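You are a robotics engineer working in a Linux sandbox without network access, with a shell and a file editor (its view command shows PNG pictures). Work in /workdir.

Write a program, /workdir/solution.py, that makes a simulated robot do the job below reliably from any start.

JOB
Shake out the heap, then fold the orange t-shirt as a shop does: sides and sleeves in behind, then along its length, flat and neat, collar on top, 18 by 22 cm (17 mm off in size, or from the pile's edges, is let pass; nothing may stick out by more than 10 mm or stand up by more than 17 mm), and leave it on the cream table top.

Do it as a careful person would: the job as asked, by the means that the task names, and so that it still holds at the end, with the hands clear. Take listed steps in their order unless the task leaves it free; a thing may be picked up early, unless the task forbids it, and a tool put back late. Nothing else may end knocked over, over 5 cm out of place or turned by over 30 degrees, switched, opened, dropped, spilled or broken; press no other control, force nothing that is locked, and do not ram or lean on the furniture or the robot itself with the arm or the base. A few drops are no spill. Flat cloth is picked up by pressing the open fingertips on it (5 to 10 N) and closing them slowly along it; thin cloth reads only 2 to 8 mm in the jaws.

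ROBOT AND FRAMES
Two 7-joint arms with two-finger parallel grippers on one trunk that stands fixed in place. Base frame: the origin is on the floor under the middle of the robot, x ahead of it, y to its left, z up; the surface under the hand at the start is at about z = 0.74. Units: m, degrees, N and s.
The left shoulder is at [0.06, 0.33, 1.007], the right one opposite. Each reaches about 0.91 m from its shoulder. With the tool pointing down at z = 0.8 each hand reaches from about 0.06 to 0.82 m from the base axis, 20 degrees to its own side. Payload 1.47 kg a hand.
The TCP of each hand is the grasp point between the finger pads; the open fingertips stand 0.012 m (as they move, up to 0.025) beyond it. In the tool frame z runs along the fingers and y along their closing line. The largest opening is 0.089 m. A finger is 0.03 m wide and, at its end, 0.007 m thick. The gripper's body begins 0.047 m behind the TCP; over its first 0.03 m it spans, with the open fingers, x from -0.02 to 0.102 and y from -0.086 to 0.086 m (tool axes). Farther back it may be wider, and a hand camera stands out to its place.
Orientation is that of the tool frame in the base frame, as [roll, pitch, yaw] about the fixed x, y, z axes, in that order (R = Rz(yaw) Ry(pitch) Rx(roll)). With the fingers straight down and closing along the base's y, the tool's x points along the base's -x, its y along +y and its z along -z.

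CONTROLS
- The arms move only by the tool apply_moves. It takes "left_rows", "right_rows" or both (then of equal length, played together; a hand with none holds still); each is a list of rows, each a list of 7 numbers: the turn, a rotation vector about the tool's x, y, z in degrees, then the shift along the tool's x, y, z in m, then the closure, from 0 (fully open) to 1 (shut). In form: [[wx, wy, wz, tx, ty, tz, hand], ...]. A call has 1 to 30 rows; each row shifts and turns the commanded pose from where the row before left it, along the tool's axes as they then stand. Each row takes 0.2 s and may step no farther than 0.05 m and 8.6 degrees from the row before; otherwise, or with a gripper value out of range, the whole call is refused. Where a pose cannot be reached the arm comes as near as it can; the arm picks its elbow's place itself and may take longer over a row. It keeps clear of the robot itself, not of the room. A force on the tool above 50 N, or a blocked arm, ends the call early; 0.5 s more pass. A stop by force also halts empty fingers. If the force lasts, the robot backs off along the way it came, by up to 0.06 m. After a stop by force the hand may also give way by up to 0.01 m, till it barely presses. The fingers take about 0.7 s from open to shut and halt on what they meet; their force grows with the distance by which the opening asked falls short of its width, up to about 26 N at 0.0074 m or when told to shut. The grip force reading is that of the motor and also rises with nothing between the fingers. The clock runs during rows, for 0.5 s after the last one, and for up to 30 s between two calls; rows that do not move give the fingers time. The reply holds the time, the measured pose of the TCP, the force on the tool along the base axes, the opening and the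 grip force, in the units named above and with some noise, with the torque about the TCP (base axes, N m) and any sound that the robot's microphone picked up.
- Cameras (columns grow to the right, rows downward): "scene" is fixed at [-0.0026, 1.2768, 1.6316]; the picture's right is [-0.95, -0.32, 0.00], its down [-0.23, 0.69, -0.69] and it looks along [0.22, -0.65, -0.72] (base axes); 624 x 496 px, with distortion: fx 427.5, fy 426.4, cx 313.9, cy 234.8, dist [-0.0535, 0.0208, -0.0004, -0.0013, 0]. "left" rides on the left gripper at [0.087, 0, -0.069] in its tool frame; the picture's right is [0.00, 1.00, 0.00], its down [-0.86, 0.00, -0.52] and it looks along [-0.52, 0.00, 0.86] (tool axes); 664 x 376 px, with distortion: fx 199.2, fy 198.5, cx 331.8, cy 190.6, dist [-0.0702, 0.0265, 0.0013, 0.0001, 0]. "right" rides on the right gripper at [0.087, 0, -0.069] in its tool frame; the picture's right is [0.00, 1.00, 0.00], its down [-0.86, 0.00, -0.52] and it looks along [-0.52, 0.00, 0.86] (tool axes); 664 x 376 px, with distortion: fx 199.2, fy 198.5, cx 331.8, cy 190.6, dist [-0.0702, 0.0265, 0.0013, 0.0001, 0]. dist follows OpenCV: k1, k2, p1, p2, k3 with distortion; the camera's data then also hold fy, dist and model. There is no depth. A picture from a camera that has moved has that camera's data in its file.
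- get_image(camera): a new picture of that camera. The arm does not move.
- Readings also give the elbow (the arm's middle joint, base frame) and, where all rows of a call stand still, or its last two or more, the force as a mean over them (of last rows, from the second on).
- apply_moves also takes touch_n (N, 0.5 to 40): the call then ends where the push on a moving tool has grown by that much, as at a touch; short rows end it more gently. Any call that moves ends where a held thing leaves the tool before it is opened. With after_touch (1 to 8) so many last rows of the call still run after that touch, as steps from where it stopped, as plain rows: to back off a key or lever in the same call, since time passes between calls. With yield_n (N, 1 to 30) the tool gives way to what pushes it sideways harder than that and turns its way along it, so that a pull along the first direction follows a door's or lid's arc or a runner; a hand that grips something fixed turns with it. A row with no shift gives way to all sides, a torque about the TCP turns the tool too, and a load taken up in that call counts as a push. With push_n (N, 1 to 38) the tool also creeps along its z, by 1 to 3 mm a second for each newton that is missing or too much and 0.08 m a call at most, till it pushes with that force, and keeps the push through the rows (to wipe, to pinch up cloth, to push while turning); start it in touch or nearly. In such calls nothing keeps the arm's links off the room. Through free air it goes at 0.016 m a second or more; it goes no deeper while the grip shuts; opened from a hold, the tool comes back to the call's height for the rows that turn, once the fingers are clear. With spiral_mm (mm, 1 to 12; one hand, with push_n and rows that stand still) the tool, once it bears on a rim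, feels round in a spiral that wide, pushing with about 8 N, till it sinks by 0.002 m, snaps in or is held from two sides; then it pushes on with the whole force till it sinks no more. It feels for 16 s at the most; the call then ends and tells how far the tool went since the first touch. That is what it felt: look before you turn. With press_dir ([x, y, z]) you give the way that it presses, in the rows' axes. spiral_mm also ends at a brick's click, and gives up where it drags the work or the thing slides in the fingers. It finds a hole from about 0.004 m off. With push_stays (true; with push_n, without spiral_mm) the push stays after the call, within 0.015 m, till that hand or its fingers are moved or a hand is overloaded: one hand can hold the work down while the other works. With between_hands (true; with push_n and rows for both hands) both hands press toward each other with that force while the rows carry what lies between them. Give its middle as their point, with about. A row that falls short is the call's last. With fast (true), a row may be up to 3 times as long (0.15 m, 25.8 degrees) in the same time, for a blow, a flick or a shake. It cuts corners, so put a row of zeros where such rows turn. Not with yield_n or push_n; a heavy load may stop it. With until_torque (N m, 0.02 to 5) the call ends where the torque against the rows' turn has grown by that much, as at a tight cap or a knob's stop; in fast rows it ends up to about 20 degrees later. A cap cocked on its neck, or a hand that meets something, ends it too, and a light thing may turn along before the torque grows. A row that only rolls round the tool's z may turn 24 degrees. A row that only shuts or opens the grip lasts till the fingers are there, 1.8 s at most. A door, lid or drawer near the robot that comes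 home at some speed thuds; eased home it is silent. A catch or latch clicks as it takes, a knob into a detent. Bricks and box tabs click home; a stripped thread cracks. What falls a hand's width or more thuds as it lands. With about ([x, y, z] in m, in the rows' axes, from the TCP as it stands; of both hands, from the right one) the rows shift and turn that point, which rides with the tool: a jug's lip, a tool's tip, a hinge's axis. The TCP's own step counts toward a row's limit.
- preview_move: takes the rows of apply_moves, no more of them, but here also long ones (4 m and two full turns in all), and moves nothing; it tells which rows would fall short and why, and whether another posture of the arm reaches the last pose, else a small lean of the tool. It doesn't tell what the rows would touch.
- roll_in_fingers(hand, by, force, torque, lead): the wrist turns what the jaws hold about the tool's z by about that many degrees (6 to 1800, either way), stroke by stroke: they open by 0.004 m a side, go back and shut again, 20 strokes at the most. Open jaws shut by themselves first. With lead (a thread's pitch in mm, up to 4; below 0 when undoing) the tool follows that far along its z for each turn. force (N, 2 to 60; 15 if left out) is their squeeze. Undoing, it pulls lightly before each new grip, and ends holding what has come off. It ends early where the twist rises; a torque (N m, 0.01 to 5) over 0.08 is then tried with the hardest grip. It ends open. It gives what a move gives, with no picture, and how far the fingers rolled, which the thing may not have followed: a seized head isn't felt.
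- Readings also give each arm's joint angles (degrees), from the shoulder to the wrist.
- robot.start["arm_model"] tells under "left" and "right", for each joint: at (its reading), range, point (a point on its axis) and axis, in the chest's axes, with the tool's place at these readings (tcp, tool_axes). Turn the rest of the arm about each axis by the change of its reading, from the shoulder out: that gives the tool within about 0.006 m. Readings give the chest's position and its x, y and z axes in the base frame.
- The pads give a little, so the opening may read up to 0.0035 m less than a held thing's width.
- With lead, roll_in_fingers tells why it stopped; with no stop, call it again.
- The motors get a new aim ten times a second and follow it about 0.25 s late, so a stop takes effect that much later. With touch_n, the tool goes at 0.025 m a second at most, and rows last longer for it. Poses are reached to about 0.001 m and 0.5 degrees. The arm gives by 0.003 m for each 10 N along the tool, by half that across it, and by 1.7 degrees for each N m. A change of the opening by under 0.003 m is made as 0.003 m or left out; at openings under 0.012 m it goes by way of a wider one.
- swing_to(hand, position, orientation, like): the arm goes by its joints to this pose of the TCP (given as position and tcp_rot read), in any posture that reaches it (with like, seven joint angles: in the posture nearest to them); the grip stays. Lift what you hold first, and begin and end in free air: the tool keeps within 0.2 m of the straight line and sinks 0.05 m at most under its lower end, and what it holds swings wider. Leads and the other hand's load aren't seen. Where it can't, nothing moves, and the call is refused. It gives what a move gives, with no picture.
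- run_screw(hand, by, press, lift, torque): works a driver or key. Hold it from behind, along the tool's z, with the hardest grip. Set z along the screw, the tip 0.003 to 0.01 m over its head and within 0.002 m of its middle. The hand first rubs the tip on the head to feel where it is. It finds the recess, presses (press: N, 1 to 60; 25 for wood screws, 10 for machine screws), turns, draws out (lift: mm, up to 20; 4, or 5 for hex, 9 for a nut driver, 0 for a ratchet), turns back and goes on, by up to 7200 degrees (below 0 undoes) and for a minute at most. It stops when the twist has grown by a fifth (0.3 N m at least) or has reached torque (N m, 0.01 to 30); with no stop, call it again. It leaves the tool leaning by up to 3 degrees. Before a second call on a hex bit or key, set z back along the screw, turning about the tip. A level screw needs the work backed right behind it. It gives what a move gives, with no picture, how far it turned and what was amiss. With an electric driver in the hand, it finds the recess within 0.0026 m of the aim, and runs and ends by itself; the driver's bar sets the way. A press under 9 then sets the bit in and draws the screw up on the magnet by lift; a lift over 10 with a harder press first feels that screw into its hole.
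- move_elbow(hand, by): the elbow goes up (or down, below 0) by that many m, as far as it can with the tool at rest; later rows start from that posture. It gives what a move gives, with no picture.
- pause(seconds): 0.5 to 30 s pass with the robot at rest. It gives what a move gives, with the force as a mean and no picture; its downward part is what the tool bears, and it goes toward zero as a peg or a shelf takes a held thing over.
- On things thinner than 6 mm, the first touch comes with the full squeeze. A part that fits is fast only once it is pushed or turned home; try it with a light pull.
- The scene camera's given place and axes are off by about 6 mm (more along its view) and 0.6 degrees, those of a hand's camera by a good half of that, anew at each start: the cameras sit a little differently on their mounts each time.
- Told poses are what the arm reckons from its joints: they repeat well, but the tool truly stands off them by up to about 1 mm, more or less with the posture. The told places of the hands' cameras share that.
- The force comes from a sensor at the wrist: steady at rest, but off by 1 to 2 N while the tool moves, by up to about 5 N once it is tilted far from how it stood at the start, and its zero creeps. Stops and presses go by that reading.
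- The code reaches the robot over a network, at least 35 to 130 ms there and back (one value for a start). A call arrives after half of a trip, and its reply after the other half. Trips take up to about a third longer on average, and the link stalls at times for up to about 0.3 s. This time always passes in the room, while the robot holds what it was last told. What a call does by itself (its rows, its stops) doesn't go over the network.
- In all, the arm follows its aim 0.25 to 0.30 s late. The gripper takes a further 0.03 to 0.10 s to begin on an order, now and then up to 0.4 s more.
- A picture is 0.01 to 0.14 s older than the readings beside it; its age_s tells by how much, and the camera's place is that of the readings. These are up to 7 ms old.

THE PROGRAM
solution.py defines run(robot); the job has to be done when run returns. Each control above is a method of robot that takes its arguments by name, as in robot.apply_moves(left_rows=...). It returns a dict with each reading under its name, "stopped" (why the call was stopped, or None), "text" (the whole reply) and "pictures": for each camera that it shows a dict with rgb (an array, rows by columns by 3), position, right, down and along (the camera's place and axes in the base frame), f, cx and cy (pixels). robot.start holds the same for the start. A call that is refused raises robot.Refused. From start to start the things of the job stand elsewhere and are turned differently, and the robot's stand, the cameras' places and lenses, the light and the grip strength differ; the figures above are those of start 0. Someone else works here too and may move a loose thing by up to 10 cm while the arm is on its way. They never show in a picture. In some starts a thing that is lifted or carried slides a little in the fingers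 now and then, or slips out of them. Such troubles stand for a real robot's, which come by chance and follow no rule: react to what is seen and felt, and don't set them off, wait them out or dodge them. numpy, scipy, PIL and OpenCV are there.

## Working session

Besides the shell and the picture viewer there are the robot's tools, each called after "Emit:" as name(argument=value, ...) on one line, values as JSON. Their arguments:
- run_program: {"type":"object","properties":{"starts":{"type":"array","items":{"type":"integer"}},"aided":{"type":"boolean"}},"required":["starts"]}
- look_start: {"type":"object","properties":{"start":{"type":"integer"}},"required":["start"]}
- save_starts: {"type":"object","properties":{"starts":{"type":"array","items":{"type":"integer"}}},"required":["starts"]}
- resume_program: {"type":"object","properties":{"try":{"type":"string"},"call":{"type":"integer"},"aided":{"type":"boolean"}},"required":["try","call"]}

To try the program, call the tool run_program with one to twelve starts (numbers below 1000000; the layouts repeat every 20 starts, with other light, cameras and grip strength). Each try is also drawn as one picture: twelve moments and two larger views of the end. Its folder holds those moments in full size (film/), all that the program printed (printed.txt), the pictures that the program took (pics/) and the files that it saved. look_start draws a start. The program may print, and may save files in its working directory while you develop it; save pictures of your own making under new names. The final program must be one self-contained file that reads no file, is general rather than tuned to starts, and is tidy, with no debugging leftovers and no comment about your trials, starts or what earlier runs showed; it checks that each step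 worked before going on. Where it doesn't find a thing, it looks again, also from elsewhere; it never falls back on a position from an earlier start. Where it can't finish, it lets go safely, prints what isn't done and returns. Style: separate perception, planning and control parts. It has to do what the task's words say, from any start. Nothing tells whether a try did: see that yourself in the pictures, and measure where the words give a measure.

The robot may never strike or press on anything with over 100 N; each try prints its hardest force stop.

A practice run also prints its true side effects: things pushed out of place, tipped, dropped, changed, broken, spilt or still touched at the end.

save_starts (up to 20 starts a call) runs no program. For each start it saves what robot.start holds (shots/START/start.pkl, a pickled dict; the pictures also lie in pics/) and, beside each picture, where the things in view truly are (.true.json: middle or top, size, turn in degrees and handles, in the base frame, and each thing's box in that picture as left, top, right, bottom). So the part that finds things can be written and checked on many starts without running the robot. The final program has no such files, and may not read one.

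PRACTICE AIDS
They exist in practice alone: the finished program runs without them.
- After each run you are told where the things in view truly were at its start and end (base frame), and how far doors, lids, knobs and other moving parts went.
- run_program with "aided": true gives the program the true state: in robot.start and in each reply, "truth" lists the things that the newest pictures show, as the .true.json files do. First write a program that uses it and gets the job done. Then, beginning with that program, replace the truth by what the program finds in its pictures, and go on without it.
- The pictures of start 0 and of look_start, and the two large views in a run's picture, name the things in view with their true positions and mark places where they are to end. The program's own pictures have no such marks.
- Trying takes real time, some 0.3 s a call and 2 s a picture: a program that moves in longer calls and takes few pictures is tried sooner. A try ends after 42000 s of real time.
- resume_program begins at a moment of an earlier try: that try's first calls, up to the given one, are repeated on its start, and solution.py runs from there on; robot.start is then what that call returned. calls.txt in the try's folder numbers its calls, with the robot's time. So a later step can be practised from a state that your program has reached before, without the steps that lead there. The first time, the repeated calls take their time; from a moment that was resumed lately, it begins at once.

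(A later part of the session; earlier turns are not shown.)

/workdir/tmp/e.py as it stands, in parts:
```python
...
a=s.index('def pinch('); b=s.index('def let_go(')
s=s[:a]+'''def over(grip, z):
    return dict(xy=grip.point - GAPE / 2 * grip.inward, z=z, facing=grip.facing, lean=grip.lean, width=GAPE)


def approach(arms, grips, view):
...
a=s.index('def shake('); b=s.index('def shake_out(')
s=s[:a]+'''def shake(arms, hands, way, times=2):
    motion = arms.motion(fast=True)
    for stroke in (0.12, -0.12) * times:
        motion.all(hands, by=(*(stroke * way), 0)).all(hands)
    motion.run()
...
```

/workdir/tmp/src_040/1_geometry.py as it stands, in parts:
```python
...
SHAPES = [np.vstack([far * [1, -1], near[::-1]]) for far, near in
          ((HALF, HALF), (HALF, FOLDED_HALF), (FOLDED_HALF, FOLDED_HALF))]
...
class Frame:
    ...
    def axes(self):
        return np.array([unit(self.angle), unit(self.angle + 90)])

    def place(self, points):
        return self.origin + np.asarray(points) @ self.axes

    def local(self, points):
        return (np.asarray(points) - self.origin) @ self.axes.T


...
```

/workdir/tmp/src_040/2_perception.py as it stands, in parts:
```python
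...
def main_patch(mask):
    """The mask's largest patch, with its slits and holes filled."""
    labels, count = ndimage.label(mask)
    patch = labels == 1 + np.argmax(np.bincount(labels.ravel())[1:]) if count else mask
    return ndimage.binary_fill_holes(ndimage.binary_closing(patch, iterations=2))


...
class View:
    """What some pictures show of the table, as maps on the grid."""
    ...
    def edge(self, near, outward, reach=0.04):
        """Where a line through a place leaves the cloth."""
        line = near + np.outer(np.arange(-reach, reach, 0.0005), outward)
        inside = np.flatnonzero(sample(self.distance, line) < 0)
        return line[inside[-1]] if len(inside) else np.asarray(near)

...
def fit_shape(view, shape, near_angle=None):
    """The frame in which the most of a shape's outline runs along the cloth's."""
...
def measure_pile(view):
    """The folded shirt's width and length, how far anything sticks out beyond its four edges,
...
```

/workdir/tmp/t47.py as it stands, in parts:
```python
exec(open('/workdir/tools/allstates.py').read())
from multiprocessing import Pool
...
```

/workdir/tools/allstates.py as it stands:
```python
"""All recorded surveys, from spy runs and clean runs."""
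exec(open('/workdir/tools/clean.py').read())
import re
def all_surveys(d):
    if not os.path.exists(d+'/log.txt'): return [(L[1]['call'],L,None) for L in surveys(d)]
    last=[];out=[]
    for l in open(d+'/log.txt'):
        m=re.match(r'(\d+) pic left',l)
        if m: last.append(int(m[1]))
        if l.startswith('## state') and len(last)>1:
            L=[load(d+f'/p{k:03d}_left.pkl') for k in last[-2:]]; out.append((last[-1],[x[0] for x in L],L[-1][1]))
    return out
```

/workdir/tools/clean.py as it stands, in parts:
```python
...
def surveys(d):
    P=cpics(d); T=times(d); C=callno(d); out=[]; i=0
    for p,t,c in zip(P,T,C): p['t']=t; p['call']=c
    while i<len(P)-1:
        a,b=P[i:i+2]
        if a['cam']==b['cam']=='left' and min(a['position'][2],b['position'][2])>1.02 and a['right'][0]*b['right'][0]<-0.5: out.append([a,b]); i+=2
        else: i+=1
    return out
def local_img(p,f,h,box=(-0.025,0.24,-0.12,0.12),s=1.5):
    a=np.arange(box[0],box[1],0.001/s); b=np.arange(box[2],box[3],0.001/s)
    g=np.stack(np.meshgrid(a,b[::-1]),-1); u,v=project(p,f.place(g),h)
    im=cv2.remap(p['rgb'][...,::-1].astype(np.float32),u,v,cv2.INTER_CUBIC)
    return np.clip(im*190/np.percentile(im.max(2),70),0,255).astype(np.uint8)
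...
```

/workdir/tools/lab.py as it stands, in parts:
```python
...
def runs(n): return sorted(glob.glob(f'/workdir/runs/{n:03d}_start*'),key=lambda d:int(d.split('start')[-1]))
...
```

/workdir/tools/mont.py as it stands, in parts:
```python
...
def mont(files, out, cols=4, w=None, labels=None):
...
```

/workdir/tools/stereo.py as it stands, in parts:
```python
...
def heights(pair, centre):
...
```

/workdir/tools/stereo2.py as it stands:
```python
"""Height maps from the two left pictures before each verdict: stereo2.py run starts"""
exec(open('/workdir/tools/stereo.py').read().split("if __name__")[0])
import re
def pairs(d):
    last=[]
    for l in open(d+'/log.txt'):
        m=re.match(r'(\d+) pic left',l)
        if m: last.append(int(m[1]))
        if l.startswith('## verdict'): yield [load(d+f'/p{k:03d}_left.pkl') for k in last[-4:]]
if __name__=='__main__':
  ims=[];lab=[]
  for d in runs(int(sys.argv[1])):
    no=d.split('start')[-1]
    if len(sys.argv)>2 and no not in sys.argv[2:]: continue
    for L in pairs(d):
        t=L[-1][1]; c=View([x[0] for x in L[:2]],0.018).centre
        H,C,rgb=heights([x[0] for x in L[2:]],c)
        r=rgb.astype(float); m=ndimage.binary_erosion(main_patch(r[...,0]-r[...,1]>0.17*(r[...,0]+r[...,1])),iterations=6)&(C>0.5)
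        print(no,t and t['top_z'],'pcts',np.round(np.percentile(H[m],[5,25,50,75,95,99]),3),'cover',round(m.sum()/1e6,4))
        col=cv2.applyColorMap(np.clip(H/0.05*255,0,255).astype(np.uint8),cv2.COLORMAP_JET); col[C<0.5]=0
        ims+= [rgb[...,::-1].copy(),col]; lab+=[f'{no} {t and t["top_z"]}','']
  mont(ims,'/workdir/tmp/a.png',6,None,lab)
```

View /workdir/tmp/a.png

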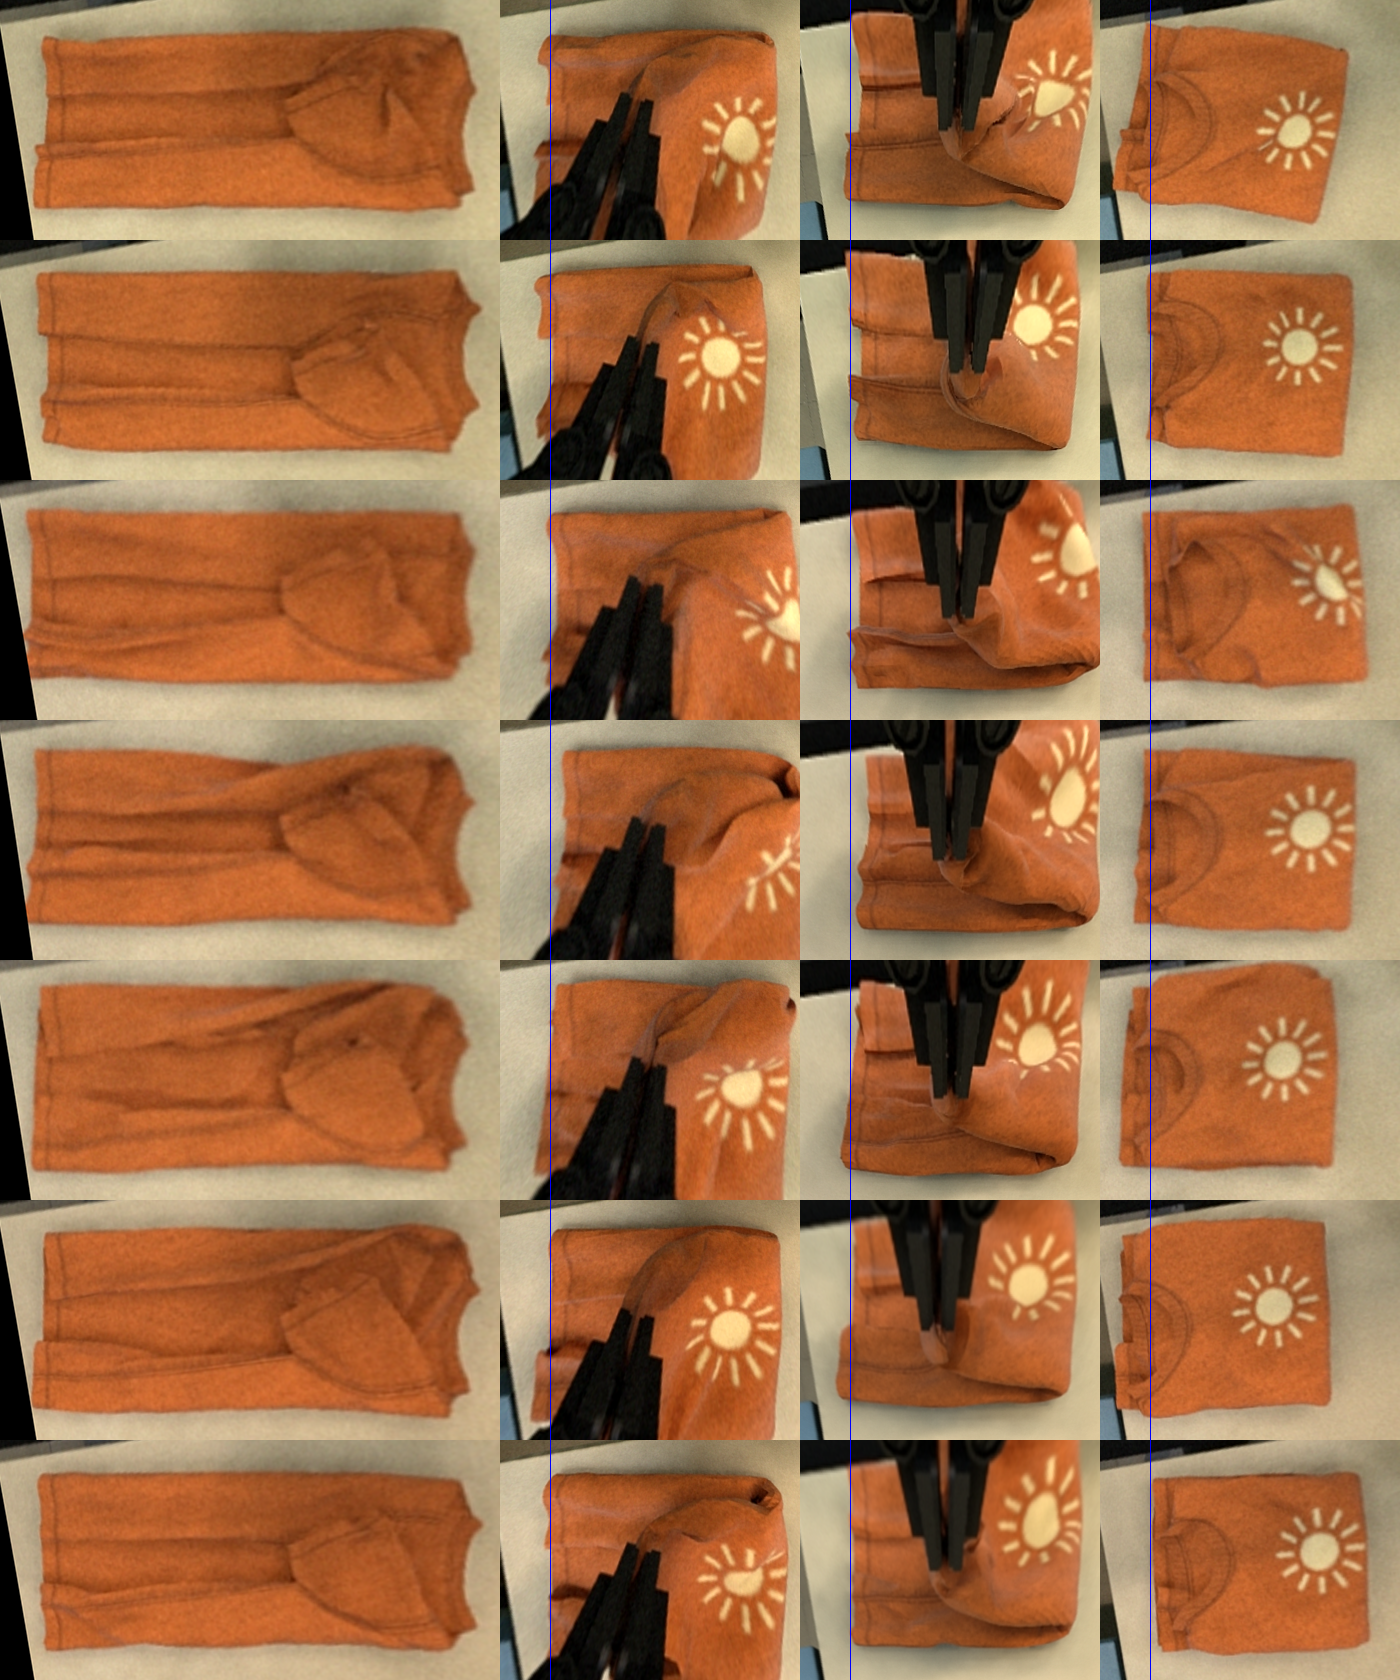

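```bash
cd /workdir; cat > tools/cstereo.py <<'E'
"""Height maps of the last survey: cstereo.py run [starts]"""
exec(open('/workdir/tools/clean.py').read())
exec('def heights'+open('/workdir/tools/stereo.py').read().split("def heights")[1].split("if __name__")[0])
ims=[];lab=[]
for d in runs(int(sys.argv[1])):
    no=d.split('start')[-1]
    if len(sys.argv)>2 and no not in sys.argv[2:]: continue
    L=surveys(d)[-1]; c=View(L,0.018).centre
    # the two pictures see the mount's error in opposite senses: find the shift across the baseline that matches best
    best=None
    for dx in np.arange(-0.008,0.0081,0.002):
        Q=[dict(L[0],position=L[0]['position']+[dx,0,0]),L[1]]
        H,C,rgb=heights(Q,c); s=C[60:220,70:230].mean()
        if best is None or s>best[0]: best=(s,H,C,rgb,dx)
    _,H,C,rgb,dx=best
    r=rgb.astype(float); cl=main_patch(r[...,0]-r[...,1]>0.17*(r[...,0]+r[...,1])); m=ndimage.binary_erosion(cl,iterations=6)&(C>0.55)
    p=np.percentile(H[m],[5,50,95,99])*1000
    print(no,'dx %.0f'%(1000*dx),'pcts',p.round(),'p99-median %.0f'%(p[3]-p[1]),'cover',round(m.sum()/1e6,4))
    col=cv2.applyColorMap(np.clip((H-p[1]/1000+0.025)/0.05*255,0,255).astype(np.uint8),cv2.COLORMAP_JET); col[~(cl&(C>0.55))]=0
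    ims+=[rgb[...,::-1].copy(),col]; lab+=[no,'']
mont(ims,'/workdir/tmp/a.png',6,None,lab)
E
time python3 tools/cstereo.py 40
```

```text
92 dx 4 pcts [21. 26. 37. 50.] p99-median 24 cover 0.0234
93 dx -8 pcts [-4. -4. 23. 51.] p99-median 55 cover 0.0138
94 dx 0 pcts [11. 18. 26. 31.] p99-median 13 cover 0.0291
95 dx 2 pcts [11. 15. 26. 30.] p99-median 15 cover 0.0277
96 dx 6 pcts [-1.  4. 33. 70.] p99-median 66 cover 0.0245
97 dx 8 pcts [14. 23. 66. 70.] p99-median 47 cover 0.0229
98 dx 8 pcts [36. 42. 52. 57.] p99-median 15 cover 0.0275
99 dx -2 pcts [18. 36. 48. 49.] p99-median 13 cover 0.0283
100 dx -6 pcts [ 7. 14. 28. 31.] p99-median 17 cover 0.0251
101 dx 2 pcts [-3.  3. 13. 70.] p99-median 67 cover 0.0284
real	2m42.241s
user	2m38.056s
sys	0m1.879s
```

View /workdir/tmp/a.png

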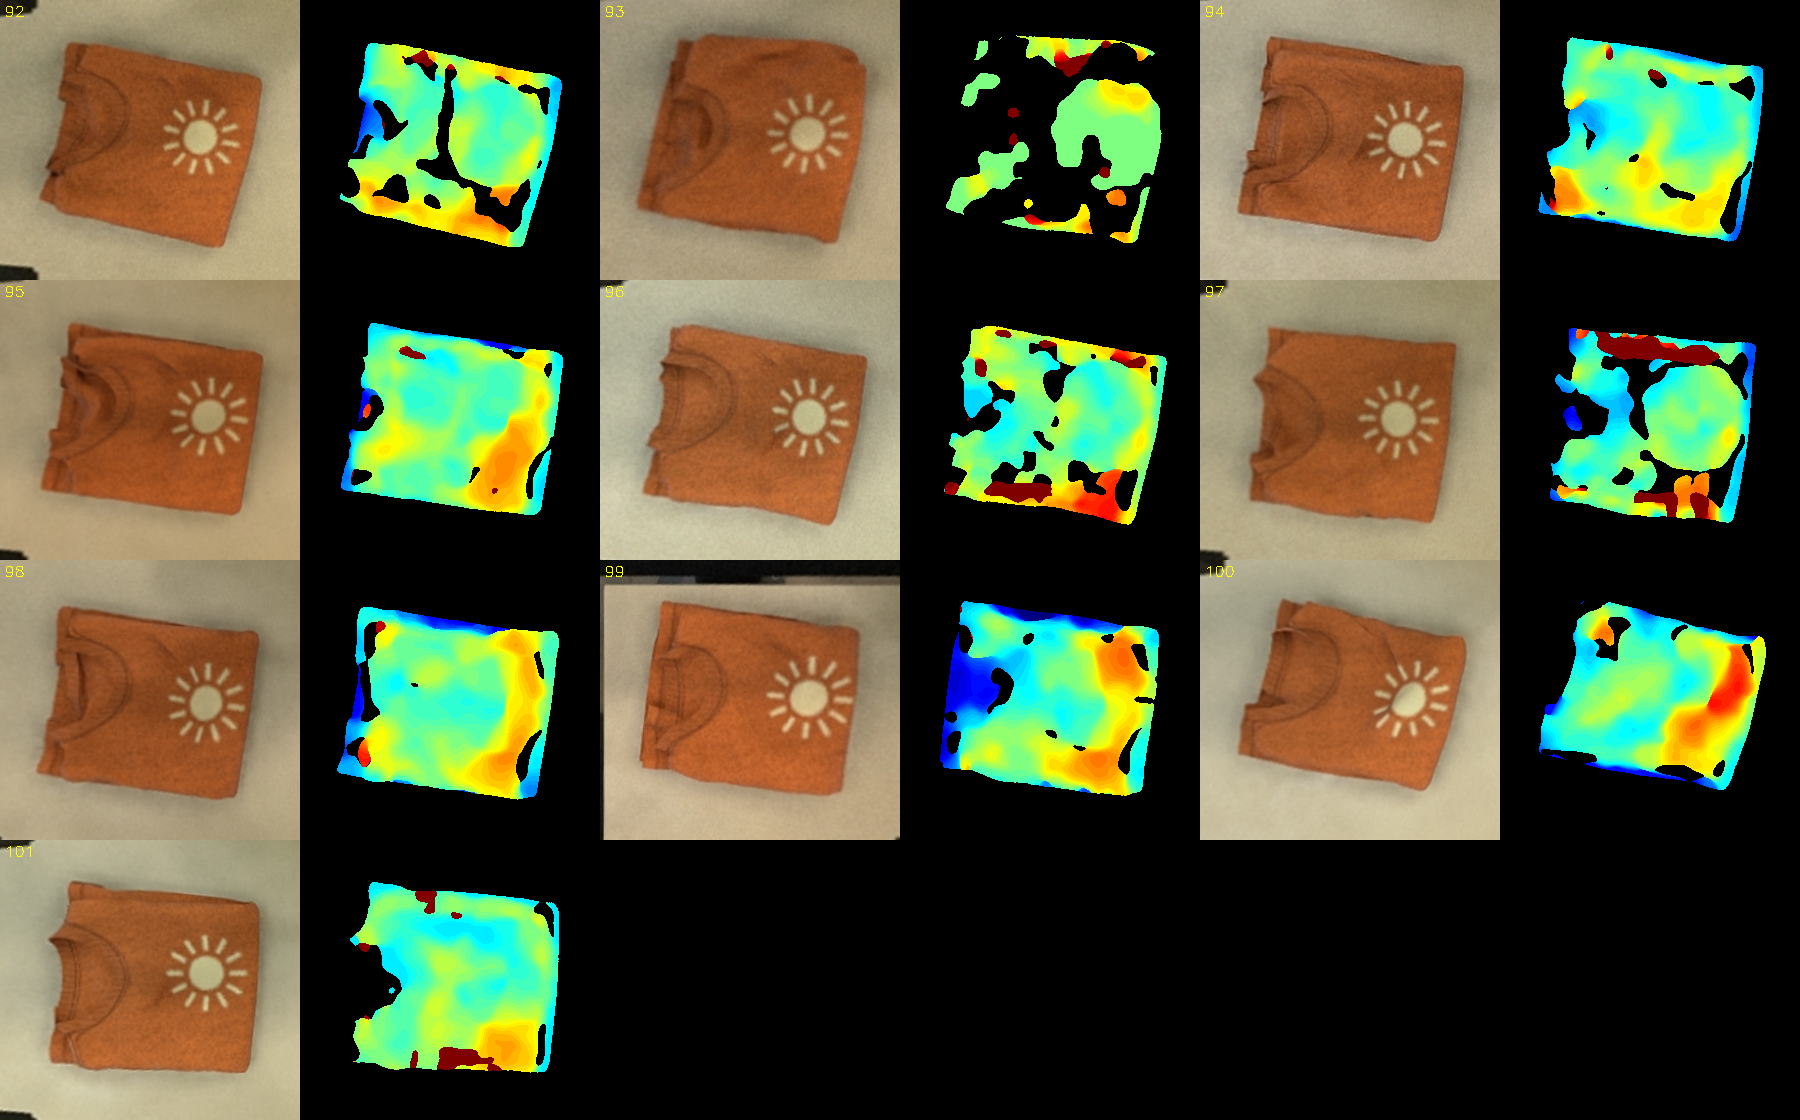

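```bash
cd /workdir; time python3 tools/stereo2.py 38; cp tmp/a.png tmp/b.png; cat > tmp/t49.py <<'E'
exec(open('/workdir/tools/allstates.py').read())
from multiprocessing import Pool
def one(d):
    out=[];no=d.split('start')[-1]; Ss=all_surveys(d)
    for (n,A,_),(m,B,t) in zip(Ss,Ss[1:]):
        if B[0]['position'][2]>1.1: continue
        v=View(A,0.005); b=View(B,0.018)
        if not b.shows_print or v.area<0.06: continue
        f=fit_shape(v,SHAPES[2],81)
        xs=np.arange(0.03,0.40,0.02)
        e=np.array([[f.local(v.edge(f.place([x,s*0.09]),s*f.axes[1]))[1] for x in xs] for s in (1,-1)])*1000
        w=e[0]-e[1]; M=1000*np.array(measure_pile(b))
        out.append((f"{d[14:17]}/{no}@{m} pile {M.round()} span {e[0].max()-e[1].min():.0f} wmax {w.max():.0f} wmin {w.min():.0f} near range {np.ptp(e[0]):.0f} far range {np.ptp(e[1]):.0f} top {t and t['top_z']}",
           local_img(A[0],f,0.005,(-0.02,0.45,-0.115,0.115),0.62),f"{no} w{M[0]:.0f} l{M[1]:.0f} o{M[2]:.0f} s{M[3]:.0f}"+(f" z{1000*t['top_z']-740:.0f}" if t else '')))
    return out
with Pool(2) as p: R=sum(p.map(one,runs(38)+runs(39)+runs(40)),[])
for r in R: print(r[0])
mont([r[1] for r in R],'/workdir/tmp/a.png',6,None,[r[2] for r in R])
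E
python3 tmp/t49.py
```

```text
60 0.774 pcts [0.021 0.025 0.029 0.032 0.037 0.038] cover 0.0273
60 0.774 pcts [0.017 0.023 0.026 0.028 0.034 0.036] cover 0.0285
62 0.779 pcts [0.018 0.026 0.031 0.035 0.042 0.07 ] cover 0.0273
64 0.781 pcts [0.017 0.023 0.028 0.034 0.04  0.07 ] cover 0.0261
65 0.779 pcts [0.01  0.021 0.023 0.027 0.036 0.07 ] cover 0.026
65 0.778 pcts [0.005 0.017 0.02  0.023 0.031 0.038] cover 0.0245
66 0.778 pcts [0.014 0.018 0.021 0.024 0.032 0.07 ] cover 0.0238
69 0.776 pcts [0.013 0.021 0.025 0.031 0.035 0.07 ] cover 0.0292
71 0.782 pcts [0.017 0.022 0.026 0.03  0.035 0.04 ] cover 0.0276
71 0.78 pcts [0.015 0.022 0.025 0.03  0.034 0.038] cover 0.0275
75 0.776 pcts [0.006 0.014 0.017 0.022 0.029 0.043] cover 0.0266
75 0.775 pcts [0.007 0.014 0.017 0.021 0.028 0.031] cover 0.027
78 0.781 pcts [0.01  0.02  0.024 0.027 0.033 0.068] cover 0.0258
78 0.781 pcts [0.011 0.019 0.023 0.026 0.032 0.034] cover 0.0267
79 0.778 pcts [0.016 0.02  0.024 0.029 0.036 0.07 ] cover 0.024
038/60@154 pile [178. 210.   5.  14.] span 179 wmax 178 wmin 171 near range 6 far range 4 top 0.774
038/62@129 pile [190. 217.   4.  20.] span 182 wmax 182 wmin 176 near range 4 far range 4 top 0.779
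038/64@150 pile [180. 214.   4.  20.] span 177 wmax 176 wmin 165 near range 4 far range 8 top 0.781
038/65@132 pile [187. 209.   4.  14.] span 181 wmax 180 wmin 170 near range 7 far range 6 top 0.779
038/66@128 pile [182. 207.   6.   6.] span 179 wmax 178 wmin 170 near range 4 far range 6 top 0.778
038/69@129 pile [183. 214.   5.  21.] span 178 wmax 178 wmin 168 near range 4 far range 8 top 0.776
038/71@151 pile [175. 210.   3.  12.] span 172 wmax 171 wmin 164 near range 5 far range 4 top 0.782
038/75@155 pile [179. 208.   6.   9.] span 181 wmax 180 wmin 170 near range 7 far range 7 top 0.776
038/78@146 pile [178. 208.   6.   9.] span 181 wmax 180 wmin 168 near range 5 far range 9 top 0.781
038/79@129 pile [177. 205.   7.   4.] span 176 wmax 174 wmin 167 near range 8 far range 5 top 0.778
039/81@143 pile [177. 211.  10.   7.] span 171 wmax 169 wmin 165 near range 6 far range 4 top None
039/81@335 pile [189. 208.   5.   4.] span 186 wmax 184 wmin 176 near range 4 far range 7 top None
039/82@151 pile [183. 214.   7.  11.] span 186 wmax 186 wmin 162 near range 9 far range 17 top None
039/83@178 pile [183. 210.   8.  12.] span 178 wmax 178 wmin 164 near range 13 far range 4 top None
039/84@252 pile [180. 204.   8.  -2.] span 181 wmax 178 wmin 164 near range 13 far range 6 top None
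039/85@159 pile [183. 210.   4.   8.] span 179 wmax 178 wmin 170 near range 7 far range 5 top None
039/86@141 pile [182. 205.   2.   3.] span 187 wmax 186 wmin 168 near range 10 far range 11 top None
039/87@215 pile [198. 207.   4.   5.] span 184 wmax 183 wmin 164 near range 8 far range 12 top None
039/87@528 pile [183. 211.   4.  17.] span 175 wmax 174 wmin 164 near range 4 far range 8 top None
039/88@122 pile [188. 223.   7.  28.] span 182 wmax 182 wmin 173 near range 5 far range 5 top None
039/88@278 pile [191. 225.   7.  33.] span 182 wmax 182 wmin 173 near range 5 far range 6 top None
039/88@475 pile [186. 218.   3.  22.] span 183 wmax 180 wmin 173 near range 4 far range 8 top None
039/89@294 pile [180. 210.  13.   1.] span 179 wmax 176 wmin 164 near range 9 far range 15 top None
039/89@424 pile [181. 213.   5.  15.] span 182 wmax 178 wmin 161 near range 13 far range 11 top None
039/90@140 pile [180. 209.   8.  12.] span 177 wmax 173 wmin 159 near range 6 far range 15 top None
039/91@115 pile [179. 205.   6.   5.] span 180 wmax 178 wmin 164 near range 11 far range 7 top None
040/92@120 pile [188. 214.  10.  20.] span 183 wmax 182 wmin 166 near range 14 far range 5 top None
040/92@269 pile [182. 208.   8.   5.] span 181 wmax 180 wmin 175 near range 3 far range 4 top None
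040/93@142 pile [180. 228.   8.  36.] span 174 wmax 173 wmin 164 near range 4 far range 8 top None
040/93@294 pile [180. 221.   4.  21.] span 180 wmax 179 wmin 153 near range 18 far range 8 top None
040/93@553 pile [205. 216.   6.  12.] span 192 wmax 188 wmin 178 near range 7 far range 9 top None
040/94@122 pile [187. 211.   3.  10.] span 189 wmax 188 wmin 176 near range 8 far range 6 top None
040/95@144 pile [175. 208.   5.  11.] span 173 wmax 172 wmin 164 near range 4 far range 7 top None
040/96@125 pile [179. 209.   5.   9.] span 180 wmax 180 wmin 167 near range 5 far range 8 top None
040/97@120 pile [188. 201.   5.  -0.] span 178 wmax 178 wmin 166 near range 5 far range 9 top None
040/98@132 pile [178. 208.   3.  14.] span 177 wmax 175 wmin 171 near range 5 far range 4 top None
040/99@119 pile [196. 216.  11.  11.] span 193 wmax 192 wmin 178 near range 10 far range 9 top None
040/99@282 pile [180. 211.   1.  13.] span 179 wmax 177 wmin 170 near range 7 far range 7 top None
040/100@118 pile [171. 210.   9.  15.] span 174 wmax 172 wmin 160 near range 3 far range 13 top None
040/101@153 pile [188. 213.   9.  11.] span 183 wmax 183 wmin 166 near range 9 far range 13 top None
real	0m34.339s
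user	0m33.151s
sys	0m0.935s
```

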